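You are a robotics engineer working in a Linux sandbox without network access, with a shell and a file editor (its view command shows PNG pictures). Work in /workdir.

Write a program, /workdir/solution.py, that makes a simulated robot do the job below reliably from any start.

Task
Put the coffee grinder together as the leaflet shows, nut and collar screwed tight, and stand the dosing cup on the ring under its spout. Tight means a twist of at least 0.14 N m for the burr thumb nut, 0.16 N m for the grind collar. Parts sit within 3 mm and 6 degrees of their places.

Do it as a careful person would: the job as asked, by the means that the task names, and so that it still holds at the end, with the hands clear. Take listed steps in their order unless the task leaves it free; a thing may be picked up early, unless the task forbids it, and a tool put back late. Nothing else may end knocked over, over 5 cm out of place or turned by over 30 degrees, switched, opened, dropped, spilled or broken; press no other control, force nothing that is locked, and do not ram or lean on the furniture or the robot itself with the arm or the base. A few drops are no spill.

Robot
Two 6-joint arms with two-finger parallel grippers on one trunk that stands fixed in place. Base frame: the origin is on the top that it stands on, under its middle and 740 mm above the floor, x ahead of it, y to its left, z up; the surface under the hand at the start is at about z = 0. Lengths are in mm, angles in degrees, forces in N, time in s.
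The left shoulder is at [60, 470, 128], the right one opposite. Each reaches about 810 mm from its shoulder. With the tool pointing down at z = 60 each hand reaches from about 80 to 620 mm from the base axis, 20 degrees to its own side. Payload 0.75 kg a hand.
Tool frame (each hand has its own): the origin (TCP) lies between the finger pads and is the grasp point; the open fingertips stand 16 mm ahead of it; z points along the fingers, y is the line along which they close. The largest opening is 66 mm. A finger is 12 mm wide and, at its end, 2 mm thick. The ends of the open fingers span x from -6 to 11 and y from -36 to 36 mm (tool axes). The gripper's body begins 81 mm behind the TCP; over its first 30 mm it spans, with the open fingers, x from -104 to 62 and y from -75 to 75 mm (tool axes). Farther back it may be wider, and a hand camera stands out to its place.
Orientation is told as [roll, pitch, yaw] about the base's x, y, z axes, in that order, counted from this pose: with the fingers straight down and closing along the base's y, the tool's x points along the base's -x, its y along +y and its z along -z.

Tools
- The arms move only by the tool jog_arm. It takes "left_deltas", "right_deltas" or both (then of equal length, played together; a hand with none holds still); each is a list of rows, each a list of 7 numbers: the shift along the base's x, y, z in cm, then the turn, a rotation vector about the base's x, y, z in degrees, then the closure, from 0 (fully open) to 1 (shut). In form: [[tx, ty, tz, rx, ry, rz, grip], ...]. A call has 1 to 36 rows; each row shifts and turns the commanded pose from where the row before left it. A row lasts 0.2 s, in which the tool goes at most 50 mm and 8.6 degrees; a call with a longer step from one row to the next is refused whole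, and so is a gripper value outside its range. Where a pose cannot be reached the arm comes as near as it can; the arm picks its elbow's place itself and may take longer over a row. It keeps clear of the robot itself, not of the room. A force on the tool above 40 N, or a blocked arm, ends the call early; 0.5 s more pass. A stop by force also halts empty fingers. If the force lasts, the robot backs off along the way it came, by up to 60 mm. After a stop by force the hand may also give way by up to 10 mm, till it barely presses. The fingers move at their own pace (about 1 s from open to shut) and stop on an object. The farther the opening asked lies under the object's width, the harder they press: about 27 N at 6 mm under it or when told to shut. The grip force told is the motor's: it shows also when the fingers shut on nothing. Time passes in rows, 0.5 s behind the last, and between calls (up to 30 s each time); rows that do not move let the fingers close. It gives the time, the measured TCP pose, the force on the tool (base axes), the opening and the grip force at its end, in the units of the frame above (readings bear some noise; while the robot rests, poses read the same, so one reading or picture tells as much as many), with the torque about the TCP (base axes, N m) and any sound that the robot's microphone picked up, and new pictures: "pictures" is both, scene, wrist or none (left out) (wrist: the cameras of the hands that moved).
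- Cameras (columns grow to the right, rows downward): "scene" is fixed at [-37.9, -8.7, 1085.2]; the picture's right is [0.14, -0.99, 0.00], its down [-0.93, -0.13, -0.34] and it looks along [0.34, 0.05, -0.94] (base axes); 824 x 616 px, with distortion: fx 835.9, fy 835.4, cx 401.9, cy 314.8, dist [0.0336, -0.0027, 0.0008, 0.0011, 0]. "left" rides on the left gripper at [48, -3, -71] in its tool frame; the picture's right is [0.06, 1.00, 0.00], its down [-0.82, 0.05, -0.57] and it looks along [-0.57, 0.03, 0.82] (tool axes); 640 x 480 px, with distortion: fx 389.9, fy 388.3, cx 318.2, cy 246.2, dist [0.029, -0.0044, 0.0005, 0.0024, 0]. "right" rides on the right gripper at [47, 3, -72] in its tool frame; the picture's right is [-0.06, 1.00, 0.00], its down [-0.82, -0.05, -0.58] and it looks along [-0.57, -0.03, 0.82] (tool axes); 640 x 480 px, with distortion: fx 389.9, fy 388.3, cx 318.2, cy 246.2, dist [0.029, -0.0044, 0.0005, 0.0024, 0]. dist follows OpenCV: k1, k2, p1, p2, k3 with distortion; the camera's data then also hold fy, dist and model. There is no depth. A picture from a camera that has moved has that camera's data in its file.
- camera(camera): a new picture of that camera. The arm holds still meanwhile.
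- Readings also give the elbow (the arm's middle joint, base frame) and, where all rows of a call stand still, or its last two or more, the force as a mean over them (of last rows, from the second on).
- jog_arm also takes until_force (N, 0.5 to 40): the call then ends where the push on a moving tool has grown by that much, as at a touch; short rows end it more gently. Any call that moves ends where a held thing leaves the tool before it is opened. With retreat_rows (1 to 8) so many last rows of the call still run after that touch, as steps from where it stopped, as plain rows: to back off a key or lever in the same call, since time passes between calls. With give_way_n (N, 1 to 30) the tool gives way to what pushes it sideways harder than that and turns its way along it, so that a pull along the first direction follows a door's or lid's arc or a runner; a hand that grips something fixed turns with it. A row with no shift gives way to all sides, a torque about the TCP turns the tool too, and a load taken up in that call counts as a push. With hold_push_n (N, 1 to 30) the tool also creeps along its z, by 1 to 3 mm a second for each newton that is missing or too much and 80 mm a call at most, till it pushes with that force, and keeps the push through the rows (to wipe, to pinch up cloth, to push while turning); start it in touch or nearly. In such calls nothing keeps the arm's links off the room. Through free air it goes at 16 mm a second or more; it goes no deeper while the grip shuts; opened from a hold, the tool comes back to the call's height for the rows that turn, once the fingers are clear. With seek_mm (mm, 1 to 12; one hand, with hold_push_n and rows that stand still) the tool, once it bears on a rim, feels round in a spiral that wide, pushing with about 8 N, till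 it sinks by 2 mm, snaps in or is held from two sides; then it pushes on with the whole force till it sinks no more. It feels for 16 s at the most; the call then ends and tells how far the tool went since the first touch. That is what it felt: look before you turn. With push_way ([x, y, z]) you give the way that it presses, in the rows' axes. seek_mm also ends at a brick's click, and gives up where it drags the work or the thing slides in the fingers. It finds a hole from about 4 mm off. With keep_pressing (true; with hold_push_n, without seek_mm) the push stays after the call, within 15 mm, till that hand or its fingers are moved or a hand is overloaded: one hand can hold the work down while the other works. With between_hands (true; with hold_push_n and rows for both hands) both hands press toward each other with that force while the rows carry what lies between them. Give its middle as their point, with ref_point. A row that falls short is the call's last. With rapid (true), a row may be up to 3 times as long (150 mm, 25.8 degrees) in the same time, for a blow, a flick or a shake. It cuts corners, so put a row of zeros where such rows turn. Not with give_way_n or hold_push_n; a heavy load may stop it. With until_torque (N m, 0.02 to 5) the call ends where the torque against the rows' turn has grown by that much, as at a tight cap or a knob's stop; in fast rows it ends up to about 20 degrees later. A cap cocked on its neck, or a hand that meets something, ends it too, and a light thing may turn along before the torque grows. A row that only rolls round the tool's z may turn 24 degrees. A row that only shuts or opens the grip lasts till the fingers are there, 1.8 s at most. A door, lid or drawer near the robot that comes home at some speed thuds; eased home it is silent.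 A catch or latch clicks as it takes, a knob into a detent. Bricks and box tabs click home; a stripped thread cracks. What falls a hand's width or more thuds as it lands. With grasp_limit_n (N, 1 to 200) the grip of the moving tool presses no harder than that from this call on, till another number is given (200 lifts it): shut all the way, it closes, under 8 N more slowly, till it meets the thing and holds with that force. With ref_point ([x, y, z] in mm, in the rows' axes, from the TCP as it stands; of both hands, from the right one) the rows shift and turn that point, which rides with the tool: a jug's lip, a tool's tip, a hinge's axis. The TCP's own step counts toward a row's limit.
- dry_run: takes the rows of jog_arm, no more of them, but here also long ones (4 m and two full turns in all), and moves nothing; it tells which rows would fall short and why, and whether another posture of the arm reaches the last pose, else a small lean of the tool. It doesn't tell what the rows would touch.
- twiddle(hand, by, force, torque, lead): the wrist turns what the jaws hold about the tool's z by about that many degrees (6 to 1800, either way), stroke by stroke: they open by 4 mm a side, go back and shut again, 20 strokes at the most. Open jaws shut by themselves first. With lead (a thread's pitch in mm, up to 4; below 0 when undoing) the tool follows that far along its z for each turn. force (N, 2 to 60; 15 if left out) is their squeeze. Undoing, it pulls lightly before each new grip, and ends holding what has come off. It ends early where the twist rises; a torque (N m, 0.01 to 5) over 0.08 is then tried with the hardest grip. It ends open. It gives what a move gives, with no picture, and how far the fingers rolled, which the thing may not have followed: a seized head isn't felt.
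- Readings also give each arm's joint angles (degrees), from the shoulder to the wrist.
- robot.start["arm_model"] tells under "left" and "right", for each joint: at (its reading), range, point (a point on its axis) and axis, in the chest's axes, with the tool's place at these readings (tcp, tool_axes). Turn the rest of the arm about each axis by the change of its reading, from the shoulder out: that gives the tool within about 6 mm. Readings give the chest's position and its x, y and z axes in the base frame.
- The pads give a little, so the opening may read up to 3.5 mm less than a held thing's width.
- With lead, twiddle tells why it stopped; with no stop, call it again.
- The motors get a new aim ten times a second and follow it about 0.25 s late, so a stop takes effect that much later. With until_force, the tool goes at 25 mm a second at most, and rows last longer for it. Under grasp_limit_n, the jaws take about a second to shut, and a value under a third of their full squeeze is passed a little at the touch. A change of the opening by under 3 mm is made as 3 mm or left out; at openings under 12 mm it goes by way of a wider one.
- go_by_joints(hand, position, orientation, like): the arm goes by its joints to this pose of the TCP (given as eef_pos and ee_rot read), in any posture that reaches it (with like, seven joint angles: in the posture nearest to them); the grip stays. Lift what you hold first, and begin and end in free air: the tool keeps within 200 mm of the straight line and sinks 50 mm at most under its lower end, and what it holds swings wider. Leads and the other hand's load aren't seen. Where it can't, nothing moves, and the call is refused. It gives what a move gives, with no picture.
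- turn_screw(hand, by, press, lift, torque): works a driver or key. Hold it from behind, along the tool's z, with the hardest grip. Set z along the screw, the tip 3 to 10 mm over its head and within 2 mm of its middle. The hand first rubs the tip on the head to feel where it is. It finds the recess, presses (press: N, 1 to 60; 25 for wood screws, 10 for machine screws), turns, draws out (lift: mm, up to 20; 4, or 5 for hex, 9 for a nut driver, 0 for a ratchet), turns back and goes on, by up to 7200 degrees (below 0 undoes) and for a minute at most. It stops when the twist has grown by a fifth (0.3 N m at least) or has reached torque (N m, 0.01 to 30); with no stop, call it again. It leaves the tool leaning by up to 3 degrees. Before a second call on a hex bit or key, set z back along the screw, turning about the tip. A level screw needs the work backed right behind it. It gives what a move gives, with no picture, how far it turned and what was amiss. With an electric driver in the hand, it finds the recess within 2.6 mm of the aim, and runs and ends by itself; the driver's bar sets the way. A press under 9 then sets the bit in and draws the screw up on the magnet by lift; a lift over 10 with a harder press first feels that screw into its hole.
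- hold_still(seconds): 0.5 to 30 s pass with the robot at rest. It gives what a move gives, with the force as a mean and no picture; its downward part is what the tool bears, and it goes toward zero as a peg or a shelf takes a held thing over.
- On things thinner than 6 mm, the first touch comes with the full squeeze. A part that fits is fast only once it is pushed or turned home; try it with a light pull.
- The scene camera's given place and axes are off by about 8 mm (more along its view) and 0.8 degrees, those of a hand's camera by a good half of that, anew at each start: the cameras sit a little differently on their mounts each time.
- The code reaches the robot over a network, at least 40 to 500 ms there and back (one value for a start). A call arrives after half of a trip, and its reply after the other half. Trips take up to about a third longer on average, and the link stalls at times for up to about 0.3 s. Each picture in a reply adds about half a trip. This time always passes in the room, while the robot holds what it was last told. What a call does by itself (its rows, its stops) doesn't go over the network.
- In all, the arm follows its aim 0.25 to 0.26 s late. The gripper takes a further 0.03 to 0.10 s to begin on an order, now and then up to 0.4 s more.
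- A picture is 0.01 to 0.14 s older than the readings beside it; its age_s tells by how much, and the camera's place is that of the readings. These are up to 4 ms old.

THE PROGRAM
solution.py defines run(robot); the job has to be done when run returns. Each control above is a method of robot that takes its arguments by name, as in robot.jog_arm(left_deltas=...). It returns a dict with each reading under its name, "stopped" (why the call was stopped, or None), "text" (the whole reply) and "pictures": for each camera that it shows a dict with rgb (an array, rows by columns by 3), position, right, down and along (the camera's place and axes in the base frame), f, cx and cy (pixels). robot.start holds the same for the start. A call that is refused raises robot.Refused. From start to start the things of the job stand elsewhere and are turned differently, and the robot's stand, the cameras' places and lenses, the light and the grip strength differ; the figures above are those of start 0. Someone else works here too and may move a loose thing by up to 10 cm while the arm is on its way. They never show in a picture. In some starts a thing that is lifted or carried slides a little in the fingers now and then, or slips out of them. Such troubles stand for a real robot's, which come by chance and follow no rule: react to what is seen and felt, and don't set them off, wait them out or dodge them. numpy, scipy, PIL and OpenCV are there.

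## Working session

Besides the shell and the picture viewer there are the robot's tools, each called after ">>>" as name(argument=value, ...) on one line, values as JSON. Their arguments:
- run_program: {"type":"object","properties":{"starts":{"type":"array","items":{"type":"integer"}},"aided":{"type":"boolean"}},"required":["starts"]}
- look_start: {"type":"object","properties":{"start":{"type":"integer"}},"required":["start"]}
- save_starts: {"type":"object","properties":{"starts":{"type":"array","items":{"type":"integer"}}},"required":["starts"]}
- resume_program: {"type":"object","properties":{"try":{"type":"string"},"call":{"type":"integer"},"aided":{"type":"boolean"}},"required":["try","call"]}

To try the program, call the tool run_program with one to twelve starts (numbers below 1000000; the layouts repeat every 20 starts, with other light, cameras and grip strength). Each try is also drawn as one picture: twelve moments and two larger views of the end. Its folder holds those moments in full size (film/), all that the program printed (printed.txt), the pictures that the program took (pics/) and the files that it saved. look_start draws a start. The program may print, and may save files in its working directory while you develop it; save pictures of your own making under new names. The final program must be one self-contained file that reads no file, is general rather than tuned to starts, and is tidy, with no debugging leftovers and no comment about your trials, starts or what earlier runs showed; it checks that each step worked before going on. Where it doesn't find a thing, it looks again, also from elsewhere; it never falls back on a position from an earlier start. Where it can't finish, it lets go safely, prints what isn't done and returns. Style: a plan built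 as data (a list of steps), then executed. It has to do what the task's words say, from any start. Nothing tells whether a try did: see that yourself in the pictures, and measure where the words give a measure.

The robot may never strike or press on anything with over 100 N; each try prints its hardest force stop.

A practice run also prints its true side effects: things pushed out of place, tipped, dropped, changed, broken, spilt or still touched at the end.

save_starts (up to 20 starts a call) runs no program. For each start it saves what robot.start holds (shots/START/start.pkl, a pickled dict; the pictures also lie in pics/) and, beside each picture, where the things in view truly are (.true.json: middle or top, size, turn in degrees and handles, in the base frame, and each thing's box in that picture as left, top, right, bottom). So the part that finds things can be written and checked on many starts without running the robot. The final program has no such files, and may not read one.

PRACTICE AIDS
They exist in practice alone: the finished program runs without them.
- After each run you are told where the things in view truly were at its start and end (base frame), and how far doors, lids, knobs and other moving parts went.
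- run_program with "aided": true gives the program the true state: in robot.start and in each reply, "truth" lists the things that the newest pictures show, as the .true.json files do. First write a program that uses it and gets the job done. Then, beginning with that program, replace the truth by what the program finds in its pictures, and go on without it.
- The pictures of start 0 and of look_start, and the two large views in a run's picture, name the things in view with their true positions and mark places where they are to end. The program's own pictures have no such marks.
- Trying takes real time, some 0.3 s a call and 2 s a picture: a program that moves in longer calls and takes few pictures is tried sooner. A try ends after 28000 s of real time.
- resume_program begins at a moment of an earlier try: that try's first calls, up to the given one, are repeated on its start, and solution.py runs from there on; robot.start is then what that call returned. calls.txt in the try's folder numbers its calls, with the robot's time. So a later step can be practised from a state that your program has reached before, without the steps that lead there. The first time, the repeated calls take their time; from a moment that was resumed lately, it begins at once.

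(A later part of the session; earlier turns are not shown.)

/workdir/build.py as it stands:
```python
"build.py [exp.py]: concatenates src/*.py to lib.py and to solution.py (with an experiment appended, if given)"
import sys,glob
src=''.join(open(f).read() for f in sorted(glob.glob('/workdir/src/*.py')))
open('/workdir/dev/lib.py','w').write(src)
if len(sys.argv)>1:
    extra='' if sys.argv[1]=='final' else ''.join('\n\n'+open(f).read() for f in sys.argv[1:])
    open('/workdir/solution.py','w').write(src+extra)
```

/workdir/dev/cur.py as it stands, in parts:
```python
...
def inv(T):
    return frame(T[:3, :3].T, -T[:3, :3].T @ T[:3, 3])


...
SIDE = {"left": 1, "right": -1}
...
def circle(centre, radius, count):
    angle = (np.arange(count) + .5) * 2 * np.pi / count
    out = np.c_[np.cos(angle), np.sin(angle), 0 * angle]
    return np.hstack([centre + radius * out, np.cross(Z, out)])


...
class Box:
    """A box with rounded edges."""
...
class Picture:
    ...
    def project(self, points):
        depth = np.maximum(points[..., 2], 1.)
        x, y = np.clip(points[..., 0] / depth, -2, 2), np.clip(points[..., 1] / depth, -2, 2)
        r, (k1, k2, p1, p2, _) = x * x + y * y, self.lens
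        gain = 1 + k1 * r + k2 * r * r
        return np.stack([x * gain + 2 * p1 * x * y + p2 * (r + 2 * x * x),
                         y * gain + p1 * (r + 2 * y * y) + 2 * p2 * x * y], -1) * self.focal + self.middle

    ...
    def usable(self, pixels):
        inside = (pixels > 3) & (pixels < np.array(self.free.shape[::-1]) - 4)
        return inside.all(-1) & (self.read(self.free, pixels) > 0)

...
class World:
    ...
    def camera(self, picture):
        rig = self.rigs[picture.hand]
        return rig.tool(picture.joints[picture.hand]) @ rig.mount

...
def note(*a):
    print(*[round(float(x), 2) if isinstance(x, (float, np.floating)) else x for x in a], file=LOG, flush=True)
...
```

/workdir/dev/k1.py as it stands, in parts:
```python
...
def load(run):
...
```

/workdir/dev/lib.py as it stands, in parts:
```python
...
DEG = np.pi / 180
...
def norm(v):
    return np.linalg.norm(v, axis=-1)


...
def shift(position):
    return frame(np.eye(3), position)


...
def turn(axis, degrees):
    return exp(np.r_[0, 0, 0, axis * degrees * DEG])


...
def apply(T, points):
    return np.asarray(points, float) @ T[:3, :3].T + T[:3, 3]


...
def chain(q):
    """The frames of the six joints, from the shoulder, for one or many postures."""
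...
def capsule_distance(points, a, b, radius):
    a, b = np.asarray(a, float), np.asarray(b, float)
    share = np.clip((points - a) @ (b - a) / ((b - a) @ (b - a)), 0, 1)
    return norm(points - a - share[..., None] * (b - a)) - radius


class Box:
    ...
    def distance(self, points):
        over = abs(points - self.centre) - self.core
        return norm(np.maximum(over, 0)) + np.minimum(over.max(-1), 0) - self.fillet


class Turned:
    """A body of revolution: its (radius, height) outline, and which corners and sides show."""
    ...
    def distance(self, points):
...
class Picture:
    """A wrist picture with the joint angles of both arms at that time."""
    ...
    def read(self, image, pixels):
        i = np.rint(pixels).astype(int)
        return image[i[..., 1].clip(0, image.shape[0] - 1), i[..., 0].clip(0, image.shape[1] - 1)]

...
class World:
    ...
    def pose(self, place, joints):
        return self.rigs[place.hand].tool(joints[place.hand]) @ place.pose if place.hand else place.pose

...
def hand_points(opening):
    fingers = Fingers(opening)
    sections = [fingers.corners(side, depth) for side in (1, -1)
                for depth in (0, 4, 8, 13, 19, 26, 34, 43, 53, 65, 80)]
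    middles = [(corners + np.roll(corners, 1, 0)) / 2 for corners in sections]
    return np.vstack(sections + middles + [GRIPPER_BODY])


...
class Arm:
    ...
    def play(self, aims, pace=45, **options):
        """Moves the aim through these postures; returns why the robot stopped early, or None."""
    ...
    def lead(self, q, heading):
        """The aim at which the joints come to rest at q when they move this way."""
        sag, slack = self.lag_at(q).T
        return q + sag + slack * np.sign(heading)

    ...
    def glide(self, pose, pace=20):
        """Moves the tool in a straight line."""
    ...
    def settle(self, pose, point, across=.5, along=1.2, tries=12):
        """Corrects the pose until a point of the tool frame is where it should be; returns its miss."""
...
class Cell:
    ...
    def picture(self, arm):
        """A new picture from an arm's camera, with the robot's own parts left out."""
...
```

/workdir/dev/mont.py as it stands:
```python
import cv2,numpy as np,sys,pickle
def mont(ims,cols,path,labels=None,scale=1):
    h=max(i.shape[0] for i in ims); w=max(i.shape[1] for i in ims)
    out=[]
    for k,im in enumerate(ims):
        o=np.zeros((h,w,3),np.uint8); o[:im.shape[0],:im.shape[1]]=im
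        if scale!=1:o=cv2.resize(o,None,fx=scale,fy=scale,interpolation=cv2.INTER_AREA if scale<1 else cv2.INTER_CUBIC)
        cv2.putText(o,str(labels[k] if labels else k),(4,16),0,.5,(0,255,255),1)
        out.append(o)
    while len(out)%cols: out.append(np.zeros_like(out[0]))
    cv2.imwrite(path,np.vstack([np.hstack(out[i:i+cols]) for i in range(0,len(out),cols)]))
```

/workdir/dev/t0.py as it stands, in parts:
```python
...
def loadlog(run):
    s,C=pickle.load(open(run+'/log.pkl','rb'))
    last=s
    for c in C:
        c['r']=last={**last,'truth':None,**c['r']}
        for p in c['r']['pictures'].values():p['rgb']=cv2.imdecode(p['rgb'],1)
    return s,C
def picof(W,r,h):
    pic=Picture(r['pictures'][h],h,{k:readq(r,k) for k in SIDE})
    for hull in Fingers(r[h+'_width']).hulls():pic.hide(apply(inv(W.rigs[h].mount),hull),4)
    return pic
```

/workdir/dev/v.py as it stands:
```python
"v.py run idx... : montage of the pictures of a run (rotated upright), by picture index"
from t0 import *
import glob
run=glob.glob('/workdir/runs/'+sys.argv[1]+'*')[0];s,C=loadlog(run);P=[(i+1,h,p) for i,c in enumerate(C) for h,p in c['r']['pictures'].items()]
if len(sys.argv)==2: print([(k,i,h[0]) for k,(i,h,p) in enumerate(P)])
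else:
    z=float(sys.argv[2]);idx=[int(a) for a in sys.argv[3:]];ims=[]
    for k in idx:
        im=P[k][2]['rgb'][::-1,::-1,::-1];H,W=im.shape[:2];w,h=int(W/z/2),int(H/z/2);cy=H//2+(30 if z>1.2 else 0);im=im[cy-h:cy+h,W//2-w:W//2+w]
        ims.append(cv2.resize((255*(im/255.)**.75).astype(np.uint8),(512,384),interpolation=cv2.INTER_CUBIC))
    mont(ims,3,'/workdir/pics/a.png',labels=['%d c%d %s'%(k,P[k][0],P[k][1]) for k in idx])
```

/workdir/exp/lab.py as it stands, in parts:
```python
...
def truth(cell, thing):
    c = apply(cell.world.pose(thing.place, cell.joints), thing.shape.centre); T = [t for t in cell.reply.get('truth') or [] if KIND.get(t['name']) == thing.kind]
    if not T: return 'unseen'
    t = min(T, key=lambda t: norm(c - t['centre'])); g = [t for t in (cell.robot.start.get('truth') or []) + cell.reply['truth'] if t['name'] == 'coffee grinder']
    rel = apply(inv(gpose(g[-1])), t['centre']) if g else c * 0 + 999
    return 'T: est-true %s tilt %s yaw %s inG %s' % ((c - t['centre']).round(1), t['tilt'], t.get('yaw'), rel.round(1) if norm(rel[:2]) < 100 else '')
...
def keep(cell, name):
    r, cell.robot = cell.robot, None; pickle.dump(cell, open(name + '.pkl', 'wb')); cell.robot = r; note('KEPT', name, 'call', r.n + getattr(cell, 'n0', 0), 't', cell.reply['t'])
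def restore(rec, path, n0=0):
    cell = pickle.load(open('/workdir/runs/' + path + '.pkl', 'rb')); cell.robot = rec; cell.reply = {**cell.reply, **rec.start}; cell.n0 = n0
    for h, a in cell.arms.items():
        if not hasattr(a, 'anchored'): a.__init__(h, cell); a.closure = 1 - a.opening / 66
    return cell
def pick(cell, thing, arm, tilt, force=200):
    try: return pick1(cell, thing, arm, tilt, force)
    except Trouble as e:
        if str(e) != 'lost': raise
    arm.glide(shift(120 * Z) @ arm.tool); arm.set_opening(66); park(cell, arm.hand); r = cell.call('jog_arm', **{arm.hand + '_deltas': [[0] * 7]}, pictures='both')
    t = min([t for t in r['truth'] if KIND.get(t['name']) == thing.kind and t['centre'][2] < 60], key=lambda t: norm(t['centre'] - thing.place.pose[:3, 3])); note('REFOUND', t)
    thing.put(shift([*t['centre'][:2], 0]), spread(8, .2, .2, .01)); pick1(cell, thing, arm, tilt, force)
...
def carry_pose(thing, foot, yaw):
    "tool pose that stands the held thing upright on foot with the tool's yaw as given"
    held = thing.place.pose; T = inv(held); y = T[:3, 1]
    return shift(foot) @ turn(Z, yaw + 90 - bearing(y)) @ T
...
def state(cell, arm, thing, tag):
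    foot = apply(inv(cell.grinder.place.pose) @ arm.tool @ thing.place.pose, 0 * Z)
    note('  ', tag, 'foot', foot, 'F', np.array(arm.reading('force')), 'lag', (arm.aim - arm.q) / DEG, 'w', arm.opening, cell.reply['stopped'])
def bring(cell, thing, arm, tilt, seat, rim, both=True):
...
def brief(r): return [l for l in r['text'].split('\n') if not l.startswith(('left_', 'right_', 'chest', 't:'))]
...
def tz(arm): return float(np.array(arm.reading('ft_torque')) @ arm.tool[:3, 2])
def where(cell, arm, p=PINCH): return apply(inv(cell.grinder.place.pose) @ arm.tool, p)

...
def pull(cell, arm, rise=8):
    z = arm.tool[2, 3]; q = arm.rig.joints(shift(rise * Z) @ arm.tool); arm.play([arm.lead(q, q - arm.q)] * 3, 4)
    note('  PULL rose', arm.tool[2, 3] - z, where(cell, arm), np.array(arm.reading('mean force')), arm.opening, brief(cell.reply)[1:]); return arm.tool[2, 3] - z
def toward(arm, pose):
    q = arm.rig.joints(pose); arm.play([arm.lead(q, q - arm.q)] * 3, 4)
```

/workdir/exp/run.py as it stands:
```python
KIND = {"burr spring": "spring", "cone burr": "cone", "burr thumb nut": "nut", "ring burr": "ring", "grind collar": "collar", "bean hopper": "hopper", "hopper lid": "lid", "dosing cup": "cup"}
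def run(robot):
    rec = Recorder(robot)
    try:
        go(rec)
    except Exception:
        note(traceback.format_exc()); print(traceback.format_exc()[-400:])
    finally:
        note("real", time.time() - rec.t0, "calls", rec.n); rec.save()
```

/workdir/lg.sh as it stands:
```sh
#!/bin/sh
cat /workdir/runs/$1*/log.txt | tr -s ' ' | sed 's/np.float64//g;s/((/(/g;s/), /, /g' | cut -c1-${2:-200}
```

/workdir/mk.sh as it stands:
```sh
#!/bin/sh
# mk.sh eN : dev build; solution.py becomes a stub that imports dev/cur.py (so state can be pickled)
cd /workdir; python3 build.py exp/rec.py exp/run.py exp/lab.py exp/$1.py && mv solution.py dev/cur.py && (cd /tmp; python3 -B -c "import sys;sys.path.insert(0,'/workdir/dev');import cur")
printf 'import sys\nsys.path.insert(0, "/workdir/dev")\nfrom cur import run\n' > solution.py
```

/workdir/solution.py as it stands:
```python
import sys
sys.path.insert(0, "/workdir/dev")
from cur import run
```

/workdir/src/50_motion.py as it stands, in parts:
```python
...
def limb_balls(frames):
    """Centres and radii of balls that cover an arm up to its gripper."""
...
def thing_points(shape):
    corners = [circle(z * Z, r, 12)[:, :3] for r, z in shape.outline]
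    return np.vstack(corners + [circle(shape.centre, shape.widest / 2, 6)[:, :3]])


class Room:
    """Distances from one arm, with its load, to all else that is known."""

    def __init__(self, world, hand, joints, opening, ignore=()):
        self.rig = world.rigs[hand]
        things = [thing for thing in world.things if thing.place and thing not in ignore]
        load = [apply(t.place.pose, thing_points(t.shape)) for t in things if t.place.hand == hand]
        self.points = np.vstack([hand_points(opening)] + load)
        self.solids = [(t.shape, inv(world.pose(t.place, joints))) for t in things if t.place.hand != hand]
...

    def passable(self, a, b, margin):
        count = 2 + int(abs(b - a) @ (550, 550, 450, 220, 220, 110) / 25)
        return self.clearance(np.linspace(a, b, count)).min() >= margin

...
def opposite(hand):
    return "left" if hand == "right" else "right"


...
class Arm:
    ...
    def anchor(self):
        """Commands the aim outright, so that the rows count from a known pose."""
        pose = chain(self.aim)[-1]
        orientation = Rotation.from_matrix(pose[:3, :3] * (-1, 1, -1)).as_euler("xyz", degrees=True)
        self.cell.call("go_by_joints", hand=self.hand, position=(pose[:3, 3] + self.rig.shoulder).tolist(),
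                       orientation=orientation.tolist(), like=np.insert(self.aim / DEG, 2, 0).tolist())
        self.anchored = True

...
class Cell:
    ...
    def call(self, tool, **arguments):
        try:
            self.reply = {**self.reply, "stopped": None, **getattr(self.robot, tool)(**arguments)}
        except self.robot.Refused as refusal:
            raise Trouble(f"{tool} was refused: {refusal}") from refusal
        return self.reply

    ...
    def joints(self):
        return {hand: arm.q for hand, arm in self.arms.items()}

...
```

```bash
cd /workdir; ./lg.sh 020 220; python3 dev/v.py 020
```

```text
KEPT nut call 463 t 736.0
PICK ring left 20 -75.0
Traceback (most recent call last):
 File "/workdir/dev/cur.py", line 985, in run
 go(rec)
 ~~^^^^^
 File "/workdir/dev/cur.py", line 1128, in go
 t = things(cell, 'ring')[0]; pick(cell, t, L, 20); seat = 138.8 * Z
 ~~~~^^^^^^^^^^^^^^^^
 File "/workdir/dev/cur.py", line 1033, in pick
 try: return pick1(cell, thing, arm, tilt, force)
 ~~~~~^^^^^^^^^^^^^^^^^^^^^^^^^^^^^^^
 File "/workdir/dev/cur.py", line 1046, in pick1
 if qs: arm.travel(qs[0]); fit, = cell.look(arm, thing); note(' view', fit and (round(fit.support, 2, round(fit.surprise, 1), thing.place.pose[:3, 3], truth(cell, thing))
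 ~~~~~~~~~~^^^^^^^
 File "/workdir/dev/cur.py", line 849, in travel
 self.move(self.room().route(self.q, goal))
 ~~~~~~~~~^^^^^^^^^^^^^^^^^^^^^^^^^^^^^^^^^
 File "/workdir/dev/cur.py", line 840, in move
 raise Trouble(f"the {self.hand} arm stopped: {stopped}")
cur.Trouble: the left arm stopped: out of reach

real 9.68 calls 8
[]
```

```bash
cd /workdir; python3 - <<'E'
import sys;sys.path.insert(0,'/workdir/dev')
from t0 import *
s,C=loadlog('runs/020_start0')
for c in C[-3:]: print(c['name'],{k:(np.shape(v) if 'deltas' in k else v) for k,v in c['kw'].items()},[l for l in c['r']['text'].split('\n') if 'left' in l and ('joint' in l or 'reach' in l)])
print(s['arm_model']['left'])
E
```

```text
jog_arm {'left_deltas': (2, 7)} ['left_joint angles: [68.4, -16.3, 0.0, 125.0, -4.4, 27.1, 5.9]', "left joints allow a turn about the tool's z of: [180.0, -170.0]"]
go_by_joints {'hand': 'left', 'position': [212.4209535324344, 102.78667789065878, 200.96337013259392], 'orientation': [-0.07359534066480962, -45.432086273817944, -65.54803443520805], 'like': [-68.46479432610579, -16.939873873911917, 0.0, 124.60700823122063, 4.416956526292424, 27.004165040563045, -5.984650285652261]} ['left_joint angles: [68.4, -16.3, 0.0, 125.0, -4.4, 27.1, 5.9]']
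jog_arm {'left_deltas': (24, 7)} ['left_joint angles: [-44.2, -48.6, 0.0, 152.1, 13.3, 74.0, -92.0]', "left hand out of reach, approached as far as the arm can: row 19 (row 19: the arm would meet the robot's body; short by 10.0 mm and 1.0 degrees)", "left joints allow a turn about the tool's z of: [0.0, -70.0]"]
{'at': [60.9, 22.69, 0.0, 50.6, 0.02, 107.39, 60.85], 'range': [[-175.0, 175.0], [-104.0, 70.0], [0.0, 0.0], [2.0, 178.0], [-175.0, 175.0], [-105.0, 126.0], [-175.0, 175.0]], 'point': [[60.0, 470.0, -48.0], [60.0, 470.0, 0.0], [60.0, 470.0, 0.0], [143.0, 320.9, 253.9], [236.2, 153.5, 311.4], [282.7, 69.8, 340.1], [282.1, 70.9, 235.4]], 'axis': [[0.0, 0.0, -1.0], [0.8738, 0.4864, 0.0], [0.0, 0.0, 0.0], [0.8738, 0.4864, 0.0], [-0.4658, 0.8369, -0.2875], [0.8738, 0.4863, -0.0004], [0.0061, -0.0102, 0.9999]], 'slides': [False, False, False, False, False, False, False], 'tcp': [281.6, 71.9, 140.4], 'tool_axes': [[-1.0, 0.0001, 0.0053], [0.0001, 0.9999, 0.0102], [-0.0053, 0.0102, -0.9999]]}
```

```bash
cd /workdir; python3 - <<'E'
import sys;sys.path.insert(0,'/workdir/dev')
from t0 import *
q=np.array([44.2,-48.6,152.1,-13.3,74,92])*DEG
F=chain(q);P=apply(F[-1],hand_points(66));print(F[-1][:3,3],F[3][:3,3],F[2][:3,3])
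r=norm(P[:,:2]);i=np.argsort(r)[:6];print(np.c_[r[i],P[i]+[0,0,128],hand_points(66)[i]])
d=capsule_distance(P,0*Z,F[2][:3,3],0);print(d.min(),hand_points(66)[d.argmin()])
E
python3 - <<'E'
import json,glob,numpy as np
for i in range(20):
    T=json.load(open(glob.glob(f'/workdir/shots/{i}/pics/*scene.true.json')[0]))
    T=T if isinstance(T,list) else T.get('things',T)
    out=[]
    for t in T:
        c=np.array(t['centre'][:2]);d=min(np.linalg.norm(c-[60,470]),np.linalg.norm(c-[60,-470]));o=np.linalg.norm(c)
        if d<260 or o<170: out.append((t['name'],c.tolist(),int(d),int(o)))
    print(i,out)
E
```

```text
[113.92  49.16 -21.61] [ 76.01  73.92 172.99] [-133.12 -129.45  243.03]
[[  36.8    22.14   29.4   174.19   35.    -75.    -81.  ]
 [  36.9    33.02   16.47  212.86   10.    -75.   -115.  ]
 [  37.09   15.69   33.61  207.3    35.    -75.   -115.  ]
 [  41.33   39.47   12.26  179.74   10.    -75.    -81.  ]
 [  43.2    36.27   23.47  159.83   24.33  -70.06  -63.6 ]
 [  48.03    3.43   47.91  168.19   62.    -75.    -81.  ]]
53.66235299865345 [ 24.33 -70.06 -63.6 ]
0 [('ring burr', [229.0, 424.0], 175, 481)]
1 [('cone burr', [161.0, 25.0], 456, 162), ('ring burr', [52.0, 301.0], 169, 305), ('dosing cup', [130.0, -288.0], 194, 315)]
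2 [('hopper lid', [41.0, -290.0], 181, 292), ('dosing cup', [78.0, -93.0], 377, 121), ('burr thumb nut', [278.0, 465.0], 218, 541), ('grind collar', [284.0, -370.0], 245, 466)]
3 [('hopper lid', [198.0, -262.0], 249, 328)]
4 [('burr spring', [-5.0, 256.0], 223, 256), ('burr spring', [61.0, 224.0], 246, 232), ('ring burr', [224.0, 423.0], 170, 478), ('hopper lid', [115.0, -217.0], 258, 245)]
5 [('cone burr', [291.0, 498.0], 232, 576)]
6 [('cone burr', [171.0, 366.0], 152, 403), ('bean hopper', [210.0, -383.0], 173, 436), ('hopper lid', [220.0, -270.0], 256, 348)]
7 [('burr spring', [263.0, 412.0], 211, 488), ('ring burr', [255.0, 509.0], 198, 569), ('burr thumb nut', [232.0, 294.0], 246, 374)]
8 [('ring burr', [219.0, 335.0], 208, 400)]
9 [('burr spring', [112.0, 265.0], 211, 287), ('ring burr', [238.0, 317.0], 234, 396), ('bean hopper', [233.0, -412.0], 182, 473), ('dosing cup', [-2.0, -136.0], 339, 136)]
10 []
11 [('cone burr', [193.0, 280.0], 231, 340), ('burr thumb nut', [59.0, 298.0], 172, 303)]
12 [('cone burr', [67.0, 40.0], 430, 78), ('burr thumb nut', [39.0, 147.0], 323, 152)]
13 [('burr spring', [254.0, 299.0], 258, 392)]
14 [('ring burr', [132.0, 289.0], 194, 317)]
15 [('hopper lid', [230.0, -304.0], 237, 381)]
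16 [('bean hopper', [120.0, -278.0], 201, 302)]
17 [('ring burr', [252.0, 418.0], 198, 488)]
18 [('cone burr', [166.0, 280.0], 217, 325), ('ring burr', [238.0, 490.0], 179, 544)]
19 [('cone burr', [242.0, 415.0], 190, 480)]
```

View /workdir/runs/020_start0/film.png

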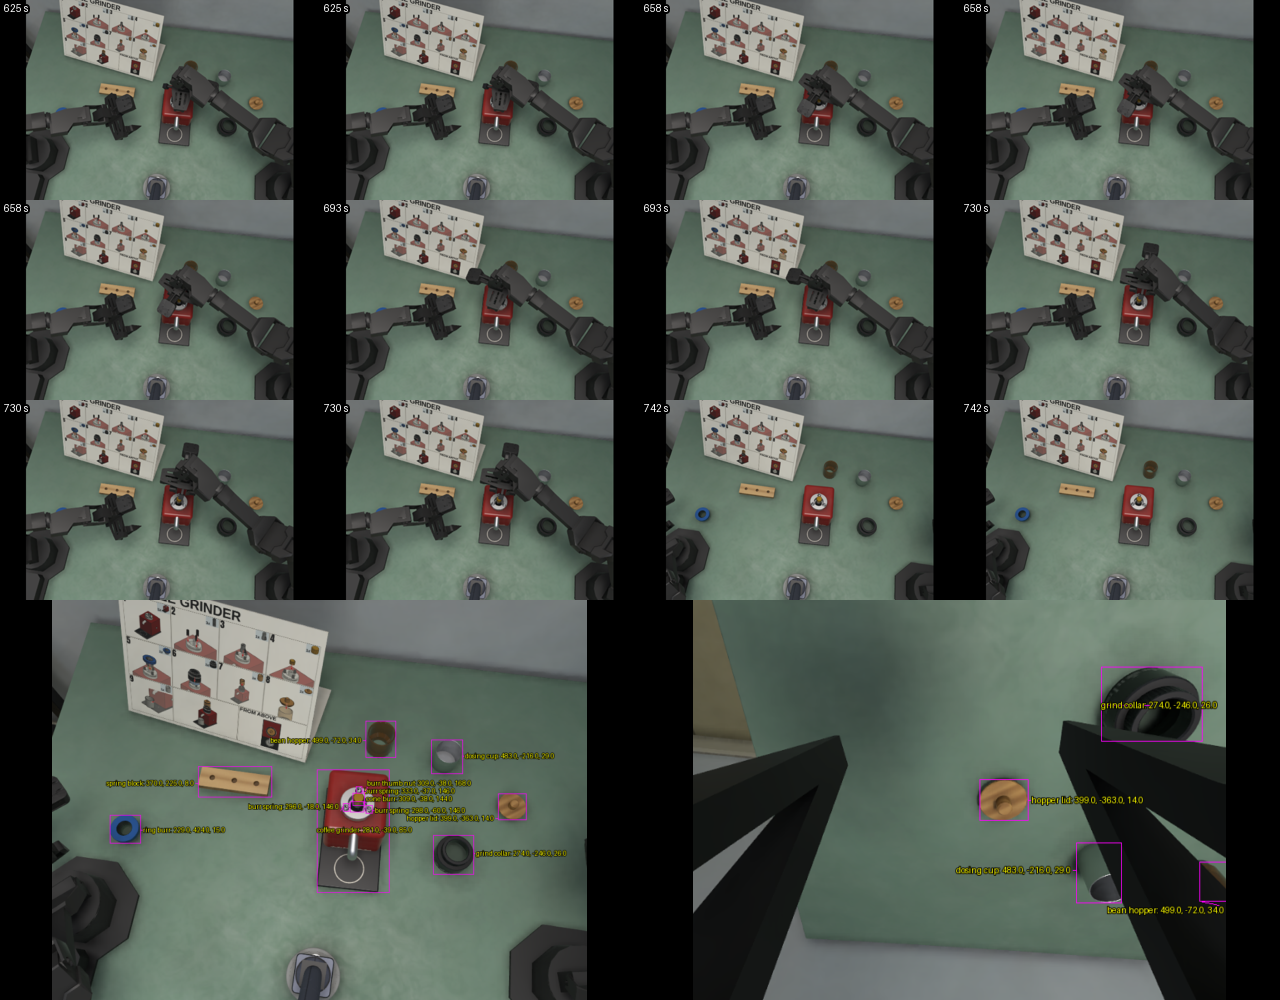

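```bash
cd /workdir; cat > dev/b1.py <<'E'
from t0 import *
import glob
ims=[]
import cur
for run in ('011_start0','013_start0','015_start0'):
    cell=pickle.load(open('/workdir/runs/011_start0/springs.pkl','rb'));W=cell.world
    s,C=loadlog('/workdir/runs/'+run)
    for i,c in enumerate(C):
        for h,p in c['r']['pictures'].items():
            if h=='scene':continue
            pic=picof(W,c['r'],h);V=inv(W.camera(pic))
            for name,pt,rings in (('pole',(0,0,40),[(55,0),(55,30),(20,60),(20,150),(20,250)]),('R',(60,-470,60),[(102,0),(102,12),(68,20),(68,85),(50,128)]),('L',(60,470,60),[(102,0),(102,12),(68,20),(68,85),(50,128)])):
                x=apply(V,pt);u=pic.project(x)
                if x[2]>50 and 60<u[0]<580 and 60<u[1]<420 and pic.usable(u):
                    im=(255*(pic.rgb[...,::-1]/255.)**.6).astype(np.uint8).copy()
                    for r,z in rings:
                        for w in pic.project(apply(V,circle(np.r_[pt[:2],z],r,40)[:,:3])):cv2.circle(im,tuple(np.rint(w).astype(int).tolist()),1,(255,0,255),-1)
                    ims.append((name,x[2],im[::-1,::-1].copy(),run,i))
print([(a,int(b),d,e) for a,b,c,d,e in ims])
sel=[]
for n in ('pole','R','L'): sel+=[x[2] for x in sorted([x for x in ims if x[0]==n],key=lambda x:x[1])[:2]]
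mont(sel,3,'/workdir/pics/a.png')
E
python3 dev/b1.py
```

```text
[('R', 723, '011_start0', 10), ('R', 510, '011_start0', 63), ('R', 563, '011_start0', 135)]
```

View /workdir/pics/a.png

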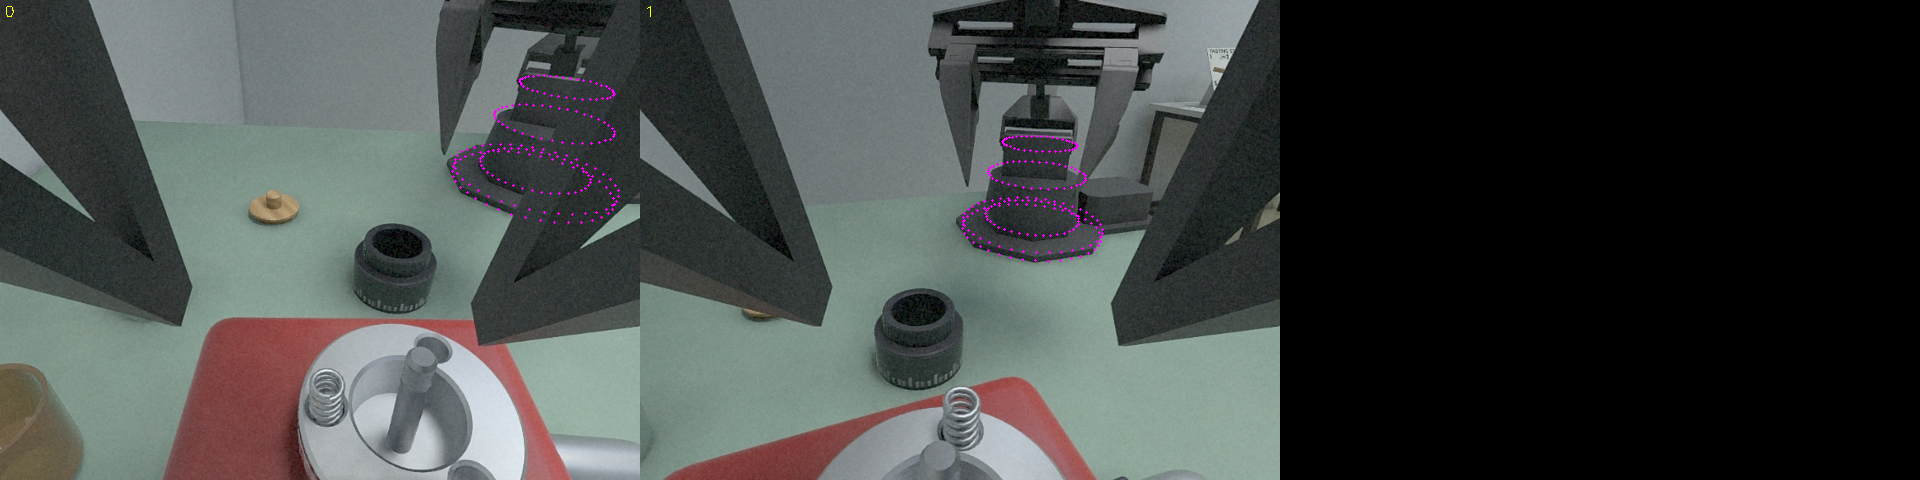

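```bash
cd /workdir; python3 - <<'E'
import sys;sys.path.insert(0,'/workdir/dev')
from t0 import *
import glob
ims=[]
for i in (12,2,9,0,5,17):
    s=pickle.load(open(f'shots/{i}/start.pkl','rb'));p=s['pictures']['scene'];R=np.c_[p['right'],p['down'],p['along']];pic=Picture(p,'left',None)
    im=p['rgb'][...,::-1].copy()
    for r,z in [(55,0),(15,100),(15,300)]:
        for w in pic.project((circle(z*Z,r,40)[:,:3]-p['position'])@R):cv2.circle(im,tuple(np.rint(w).astype(int).tolist()),0,(255,0,255),-1)
    u=pic.project((0*Z-p['position'])@R).astype(int);im=cv2.copyMakeBorder(im,400,400,400,400,0)[u[1]+280:u[1]+520,u[0]+240:u[0]+560]
    print(i,np.round(p['position']),u);ims.append(cv2.resize(im,(512,384)) if im.size else np.zeros((384,512,3),np.uint8))
mont(ims,3,'pics/a.png')
E
```

```text
12 [-277. 1041.  925.] [574 414]
2 [-56. 751. 867.] [554 340]
9 [-593. -695.  555.] [320 472]
0 [ -38.   -9. 1085.] [399 585]
5 [ -66. 1119.  984.] [610 356]
17 [  55. -478.  895.] [178 489]
```

View /workdir/pics/a.png

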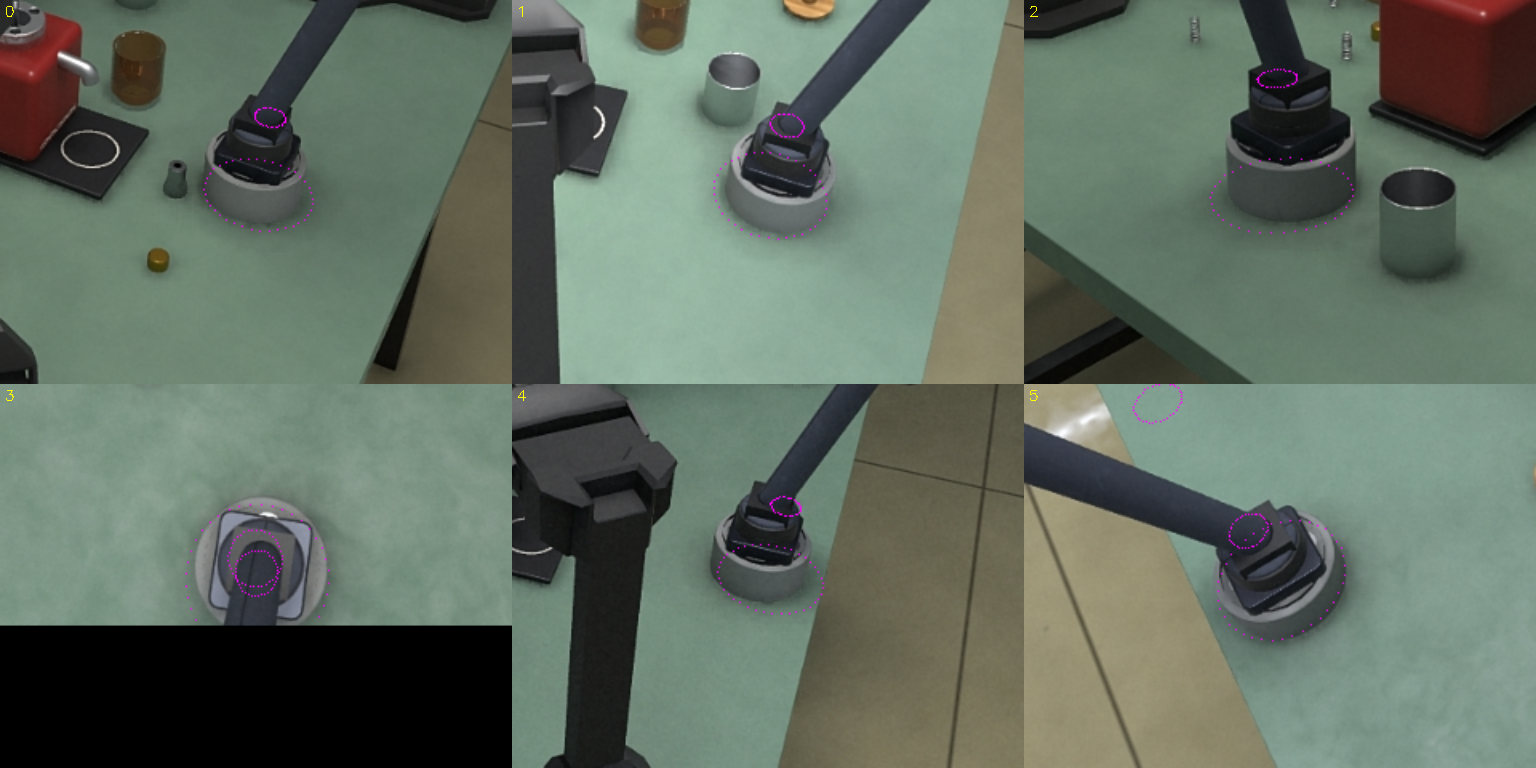

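```bash
cd /workdir; python3 - <<'E'
s=open('src/50_motion.py').read()
old=s[s.index('class Room:'):s.index('    def passable')]
new='''ARM_FOOT = Turned([(0, 0), (110, 0), (110, 20), (72, 20), (72, 85), (56, 85), (56, 160), (0, 160)], [], [])
PEDESTAL = Turned([(0, 0), (52, 0), (52, 52), (46, 52), (46, 80), (32, 80), (32, 112), (0, 112)], [], [])
FIXTURES = [(PEDESTAL, np.eye(4)), (Box([0, 0, 400], [18, 18, 400], 18), shift(100 * Z) @ turn(Y, -25))]
FIXTURES += [(shape, shift([60, 470 * side, 0])) for side in SIDE.values()
             for shape in (ARM_FOOT, Box([-130, 0, 35], [75, 75, 35], 5))]


class Room:
    """Distances from one arm, with its load, to all else that is known."""

    def __init__(self, world, hand, joints, opening, ignore=()):
        self.rig = world.rigs[hand]
        things = [thing for thing in world.things if thing.place and thing not in ignore]
        load = [apply(t.place.pose, thing_points(t.shape)) for t in things if t.place.hand == hand]
        self.points = np.vstack([hand_points(opening)] + load)
        self.solids = [(t.shape, inv(world.pose(t.place, joints))) for t in things if t.place.hand != hand]
        self.solids += [(shape, inv(pose)) for shape, pose in FIXTURES]
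        other = opposite(hand)
        frames = world.rigs[other].frames(joints[other])
        centres, radii = limb_balls(frames)
        self.balls = np.vstack([centres, apply(frames[-1], [(-50, 0, -100), (0, 0, -100), (0, 0, -25)])])
        self.radii = np.r_[radii, 85, 95, 60]

    def clearance(self, postures):
        frames = self.rig.frames(np.atleast_2d(postures))
        tool, hand = frames[-1], len(self.points)
        centres, sizes = limb_balls(frames)
        points = self.points @ tool[:, :3, :3].swapaxes(1, 2) + tool[:, None, :3, 3]
        points, radii = np.concatenate([points, centres[:, 3:]], 1), np.r_[np.zeros(hand), sizes[3:]]
        gap = points[..., 2].copy()
        for shape, into in self.solids:
            local = apply(into, points)
            near = norm(local - shape.centre) < shape.radius + radii + 50
            if near.any():
                gap[near] = np.minimum(gap[near], shape.distance(local[near]))
        few = np.r_[:hand:3, hand:len(radii)]
        gap[:, few] = np.minimum(gap[:, few], (norm(points[:, few, None] - self.balls) - self.radii).min(-1))
        upper_arm = norm(points[:, :hand:3, None] - centres[:, None, :5]).min(-1) - 45
        return np.minimum(np.minimum((gap - radii).min(1), upper_arm.min(1)), 50)

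'''
s=s.replace(old,new)
s=s.replace("like=np.insert(self.aim / DEG, 2, 0).tolist())","like=np.insert(like, 2, 0).tolist())")
s=s.replace('''        self.cell.call("go_by_joints"''','''        like = self.aim / DEG * np.where([1, 0, 0, 1, 0, 1], -SIDE[self.hand], 1)
        self.cell.call("go_by_joints"''')
open('src/50_motion.py','w').write(s)
E
./mk.sh e10
```

```text
(no output)
```

>>> resume_program(try="017_start0", call=458, aided=true)

```text
start 0: the program ran to its end; ended at 828 s after 57 calls; force stops 0; side effects: gr collar is still touched; picture: runs/021_start0/film.png
truly, at the start (base frame, mm): coffee grinder middle [281.0, -39.0, 85.0], turned -88.0 degrees; burr spring middle [383.0, 88.0, 13.0], turned 110.0 degrees; burr spring middle [274.0, 100.0, 13.0], turned 157.0 degrees; burr spring middle [310.0, 175.0, 13.0], turned 147.0 degrees; cone burr middle [140.0, 113.0, 17.0], turned 33.0 degrees; ring burr middle [229.0, 424.0, 15.0], turned -87.0 degrees; bean hopper middle [499.0, -72.0, 34.0], turned 159.0 degrees; hopper lid middle [399.0, -363.0, 14.0], turned 127.0 degrees; dosing cup middle [483.0, -216.0, 29.0], turned 134.0 degrees; burr thumb nut middle [245.0, 135.0, 8.0], turned -128.0 degrees; grind collar middle [274.0, -246.0, 26.0], turned -84.0 degrees; spring block middle [370.0, 225.0, 8.0], turned -90.0 degrees; grinder leaflet middle [567.0, 273.0, 133.0], turned -100.0 degrees
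truly, at the end (base frame, mm): coffee grinder middle [281.0, -39.0, 85.0], turned -88.0 degrees; cone burr middle [309.0, -38.0, 144.0], turned -10.0 degrees; ring burr middle [309.0, -38.0, 154.0], turned -59.0 degrees; bean hopper middle [499.0, -72.0, 34.0], turned 159.0 degrees; hopper lid middle [399.0, -363.0, 14.0], turned 127.0 degrees; dosing cup middle [483.0, -216.0, 29.0], turned 134.0 degrees; burr thumb nut middle [309.0, -38.0, 168.0], turned -165.0 degrees; grind collar middle [273.0, -247.0, 86.0], turned -84.0 degrees; spring block middle [370.0, 225.0, 8.0], turned -90.0 degrees; grinder leaflet middle [567.0, 273.0, 133.0], turned -100.0 degrees
(cell, t, R, 0, seat, 172); keep(cell, 'collarhover')
              ~~~~~^^^^^^^^^^^^^^^^^^^^^^^^^^
  File "/workdir/dev/cur.py", line 1085, in bring
    cost, yaw = best_yaw(arm, at(max(seat[2] + GRIP[k], 155)), tilt, rim - seat[2] + 35, min(66, WIDE[k] + 8), [thing], 1); note('BRING', k, yaw - bearing(at(0) - arm.rig.shoulder))
    ^^^^^^^^^
TypeError: cannot unpack non-iterable NoneType object
```

```bash
cd /workdir; ./lg.sh 021 220; python3 dev/v.py 021
```

```text
KEPT nut call 463 t 735.7
PICK ring left 20 -75.0
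 view (0.81, 0.8) [227.08 423.59 0.02] T: est-true [-1.9 -0.4 -0.1] tilt 0 yaw -87.0 inG 
 view (0.8, 0.7) [226.96 423.55 0.02] T: est-true [-2. -0.4 -0.1] tilt 0 yaw -87.0 inG 
 settle 1 [ 0.3 0.95 -0.43]
 hover (0.81, 1.6) [227.01 423.71 0.02]
 settle 0 [-0.02 0.6 0.48]
 at (0.79, 1.7) [ 2.67 0.26 13.83]
 width 57.3 27.1
 held (0.8, 0.6) [-0.09 -0.01 0.25 -0.22 0.46 0. ] 57.3 T: est-true [-1.4 -0. 0.3] tilt 0 yaw -87.0 inG 
BRING ring -0.02
 settle 0 [ 0.33 -1.2 -1.32]
 look left [(0.58, 2.1, 52, (0.78, 1.6, 123)] [ 0.04 0.05 -0.02 0.13 -0.27 -0. ] T: est-true [0.5 0.6 0.6] tilt 1 yaw -60.0 inG [ 1. -0. 196.]
 look right [(0.78, 1.0, 166, (0.8, 2.2, 92)] [ 0.08 0.05 -0.12 0.17 -0.08 0. ] T: est-true [0.5 0.7 0.5] tilt 1 yaw -60.0 inG [ 1. -0. 196.]
 settle 3 [-0.11 -0.23 -1.3 ]
KEPT ringhover call 486 t 771.2
 settle 2 [-0.02 -0.17 0.54]
 over foot [ 0.17 -0.02 149.04] F [ 2.3 -5.4 0.6] lag [ 0.23 -1.69 -0.42 -0.29 -0.19 0.37] w 57.3 None
T: est-true [ 0.3 0.4 -0. ] tilt 0 yaw -60.0 inG [ 0. 0. 164.]
 SEEK 18.3 ['the left tool went since the first touch: [1.2, -2.6, -2.8]'] ['stopped', 'text', 't', 'truth', 'pictures', 'arm_model', 'the left tool went since the first touch', 'stopped in row 10 (left hand)']
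 seek foot [ 4.66 1.61 136.37] F [-0.1 -1.6 17.3] lag [ 0.06 -1.64 -0.48 -0.29 -0.17 0.27] w 57.0 None
T: est-true [ 1.8 -2.4 -3. ] tilt 2 yaw -59.0 inG [ 1. -0. 154.]
 placed left (0.84, 0.5) [ -0.21 -0.47 139.4 ] T: est-true [0.9 0.6 0.2] tilt 0 yaw -59.0 inG [ -0. -1. 154.]
 placed right (0.83, 1.7) [ -0.09 -0.31 139.13] T: est-true [ 0.9 0.5 -0. ] tilt 0 yaw -59.0 inG [ -0. -1. 154.]
KEPT ring call 500 t 807.3
PICK collar right 0 0.0
 view (0.76, 2.3) [ 273.74 -245.73 -0.04] T: est-true [-0.2 0.4 -0.2] tilt 0 yaw -84.0 inG 
 view (0.71, 1.7) [ 274.01 -246.32 -0.03] T: est-true [ 0.1 -0.2 -0.2] tilt 0 yaw -84.0 inG 
 settle 1 [ 1.35 0.04 -0.02]
 hover (0.75, 1.4) [ 273.89 -246.44 -0.01]
 settle 1 [-0.12 -0.19 -0.89]
 at (0.75, 2.5) [ 2.97 -0.05 12.72]
 width 56.4 26.9
 held (0.75, 0.7) [ 0.27 0.04 0.1 -0.01 -0.79 0. ] 56.4 T: est-true [-0. 0.2 -0.4] tilt 0 yaw -84.0 inG 
Traceback (most recent call last):
 File "/workdir/dev/cur.py", line 995, in run
 go(rec)
 ~~^^^^^
 File "/workdir/dev/cur.py", line 1144, in go
 yaw, at = bring(cell, t, R, 0, seat, 172); keep(cell, 'collarhover')
 ~~~~~^^^^^^^^^^^^^^^^^^^^^^^^^^
 File "/workdir/dev/cur.py", line 1085, in bring
 cost, yaw = best_yaw(arm, at(max(seat[2] + GRIP[k], 155), tilt, rim - seat[2] + 35, min(66, WIDE[k] + 8, [thing], 1); note('BRING', k, yaw - bearing(at(0) - arm.rig.shoulder))
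 ^^^^^^^^^
TypeError: cannot unpack non-iterable NoneType object

real 118.28 calls 57
[(0, 9, 'l'), (1, 11, 'l'), (2, 15, 'l'), (3, 17, 'l'), (4, 20, 'l'), (5, 24, 'l'), (6, 25, 'r'), (7, 30, 'l'), (8, 33, 'r'), (9, 35, 'r'), (10, 39, 'l'), (11, 40, 'r'), (12, 45, 'r'), (13, 47, 'r'), (14, 51, 'r'), (15, 54, 'r'), (16, 57, 'r')]
```

```bash
cd /workdir
cat > exp/e11.py <<'E'
def go(rec):
    cell = restore(rec, '021_start0/ring', 500); L = cell.arms['left']; G = cell.grinder; R = cell.arms['right']
    t = things(cell, 'collar')[0]; pick(cell, t, R, 15); seat = 143 * Z; foot = lambda: t.place.pose[:3, 3]
    yaw, at = bring(cell, t, R, 15, seat, 176); keep(cell, 'collarhover'); yaw += 50
    R.glide(carry_pose(t, at(180), yaw)); R.settle(carry_pose(t, at(179), yaw), foot(), .8, 1.5)
    R.glide(carry_pose(t, at(151), yaw), 5); R.settle(carry_pose(t, at(148.5), yaw), foot(), .5, 1); state(cell, R, t, 'over'); cell.picture(L); note(truth(cell, t))
    for z in (146, 143, 140, 137, 134):
        toward(R, carry_pose(t, at(z), yaw)); state(cell, R, t, z); cell.picture(L); note(truth(cell, t))
        if where(cell, R, foot())[2] > z + 4: break
    keep(cell, 'collaron'); z = where(cell, R, foot())[2]
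    for k in range(4):
        qs = np.array([R.rig.joints(carry_pose(t, at(z - 4), yaw - a)) for a in np.linspace(0, 30, 5)]); yaw -= 30
        R.play([R.lead(q, d) for q, d in zip(qs[1:], np.diff(qs, axis=0))]); state(cell, R, t, 'turn %.2f' % tz(R)); cell.picture(L); note(truth(cell, t), brief(cell.reply)[1:])
    keep(cell, 'collarturned'); pull(cell, R, 10); cell.picture(L); note(truth(cell, t))
E
./mk.sh e11
```

```text
(no output)
```

>>> resume_program(try="021_start0", call=500, aided=true)

```text
start 0: the program ran to its end; ended at 867 s after 43 calls; force stops 0; side effects: gr collar is still touched; picture: runs/022_start0/film.png
truly, at the start (base frame, mm): coffee grinder middle [281.0, -39.0, 85.0], turned -88.0 degrees; burr spring middle [383.0, 88.0, 13.0], turned 110.0 degrees; burr spring middle [274.0, 100.0, 13.0], turned 157.0 degrees; burr spring middle [310.0, 175.0, 13.0], turned 147.0 degrees; cone burr middle [140.0, 113.0, 17.0], turned 33.0 degrees; ring burr middle [229.0, 424.0, 15.0], turned -87.0 degrees; bean hopper middle [499.0, -72.0, 34.0], turned 159.0 degrees; hopper lid middle [399.0, -363.0, 14.0], turned 127.0 degrees; dosing cup middle [483.0, -216.0, 29.0], turned 134.0 degrees; burr thumb nut middle [245.0, 135.0, 8.0], turned -128.0 degrees; grind collar middle [274.0, -246.0, 26.0], turned -84.0 degrees; spring block middle [370.0, 225.0, 8.0], turned -90.0 degrees; grinder leaflet middle [567.0, 273.0, 133.0], turned -100.0 degrees
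truly, at the end (base frame, mm): coffee grinder middle [281.0, -39.0, 85.0], turned -88.0 degrees; ring burr middle [309.0, -38.0, 154.0], turned -59.0 degrees; bean hopper middle [499.0, -72.0, 34.0], turned 159.0 degrees; hopper lid middle [399.0, -363.0, 14.0], turned 127.0 degrees; dosing cup middle [483.0, -216.0, 29.0], turned 134.0 degrees; burr thumb nut middle [309.0, -38.0, 168.0], turned -165.0 degrees; grind collar middle [309.0, -38.0, 167.0], turned -139.0 degrees; spring block middle [370.0, 225.0, 8.0], turned -90.0 degrees; grinder leaflet middle [567.0, 273.0, 133.0], turned -100.0 degrees
```

```bash
cd /workdir; ./lg.sh 022 220 | grep -v settle; python3 dev/v.py 022
```

```text
PICK collar right 15 0.0
 view (0.76, 1.7) [ 273.59 -245.26 -0.03] T: est-true [-0.4 0.8 -0.2] tilt 0 yaw -84.0 inG 
 view (0.71, 2.7) [ 273.83 -245.99 -0.03] T: est-true [-0.2 0. -0.2] tilt 0 yaw -84.0 inG 
 hover (0.72, 1.6) [ 273.78 -246.22 0. ]
 at (0.68, 1.3) [ 3.04 -0.18 12.87]
 width 56.4 27.2
 held (0.68, 1.0) [ 0.38 0.12 0.09 0.13 -0.77 -0. ] 56.4 T: est-true [-0.3 -0.4 -0.4] tilt 0 yaw -83.0 inG 
BRING collar 0.05
 look right [(0.81, 1.4, 15, (0.73, 1.6, 200)] [-0.1 -0.05 -0.04 -0.06 0.16 -0. ] T: est-true [ 1.1 0.7 -0. ] tilt 1 yaw -70.0 inG [ -0. -1. 210.]
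 look left [(0.78, 1.5, 161, (0.84, 1.9, 145)] [-0.03 0.03 0. 0.09 0.02 0. ] T: est-true [1.1 0.6 0.1] tilt 1 yaw -70.0 inG [ -0. -1. 210.]
KEPT collarhover call 520 t 836.8
 over foot [ -0.29 -0.1 148.07] F [10. 14.1 2.8] lag [ 0.28 -2.81 0.3 0.1 -0.5 -0.01] w 56.4 None
T: est-true [ 0.9 0.7 -0.1] tilt 0 yaw -20.0 inG [ -0. -1. 174.]
 146 foot [ 0.05 -0.79 143.59] F [-5.3 -6.1 -3. ] lag [ 0.13 -0.52 -0.24 0.13 -0.13 0.09] w 56.4 None
T: est-true [ 0.6 0.5 -0.7] tilt 0 yaw -20.0 inG [ -0. -1. 170.]
 143 foot [ 0.18 -0.33 141.45] F [7.9 9.4 1.8] lag [ 0.36 -2.79 0.12 0.15 -0.42 0.07] w 56.4 None
T: est-true [ 0.7 0.4 -0.7] tilt 0 yaw -20.0 inG [ -0. -1. 168.]
 140 foot [ 0.1 -0.34 141.59] F [ 8.5 12.1 5.4] lag [ 0.16 -2.58 0.33 0.15 -0.62 0.17] w 56.4 None
T: est-true [ 0.9 0.4 -0.6] tilt 0 yaw -20.0 inG [ -0. -1. 168.]
 137 foot [ -0.65 -0.31 141.61] F [ 1.3 -2. 11.4] lag [ 0.48 0.24 -0.19 -0.23 0.06 -0. ] w 56.4 None
T: est-true [ 0.7 0.8 -0.6] tilt 1 yaw -20.0 inG [ -0. -1. 168.]
KEPT collaron call 533 t 855.1
 turn 0.01 foot [ -0.25 0.03 141.26] F [ 8.5 11.8 7.2] lag [ 0.48 -2.05 -0.05 -0.1 -0.1 0.55] w 56.4 None
T: est-true [1.1 0.5 0. ] tilt 0 yaw -50.0 inG [ -0. -1. 167.] []
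 turn -0.04 foot [ -0.15 0.12 140.99] F [ -4.2 -10.2 1.6] lag [ 0.46 0.2 -1.06 -0.03 0.58 0.79] w 56.1 None
T: est-true [ 1.1 0.4 -0.2] tilt 0 yaw -79.0 inG [ -0. -1. 167.] []
 turn -0.12 foot [ -0.31 -0.07 140.64] F [ -3.5 -10.7 -1.2] lag [ 0.41 0.25 -1.25 0.05 0.76 0.68] w 56.1 None
T: est-true [ 0.9 0.6 -0.6] tilt 0 yaw -109.0 inG [ -0. -1. 167.] []
 turn -0.18 foot [ -0.39 -0.25 140.56] F [ -4.1 -12.2 -2.1] lag [ 0.38 0.34 -1.47 0.06 0.91 0.75] w 56.1 None
T: est-true [ 0.7 0.6 -0.7] tilt 0 yaw -139.0 inG [ -0. -1. 167.] []
KEPT collarturned call 541 t 864.4
 PULL rose 0.12 [ 0.18 -0.3 183.54] [ -1.87 -10.42 -11.25] 56.1 []
T: est-true [ 0.4 0.6 -0.5] tilt 0 yaw -139.0 inG [ -0. -1. 167.]
real 112.09 calls 43
[(0, 3, 'r'), (1, 5, 'r'), (2, 9, 'r'), (3, 11, 'r'), (4, 14, 'r'), (5, 18, 'r'), (6, 19, 'l'), (7, 25, 'l'), (8, 27, 'l'), (9, 29, 'l'), (10, 31, 'l'), (11, 33, 'l'), (12, 35, 'l'), (13, 37, 'l'), (14, 39, 'l'), (15, 41, 'l'), (16, 43, 'l')]
```

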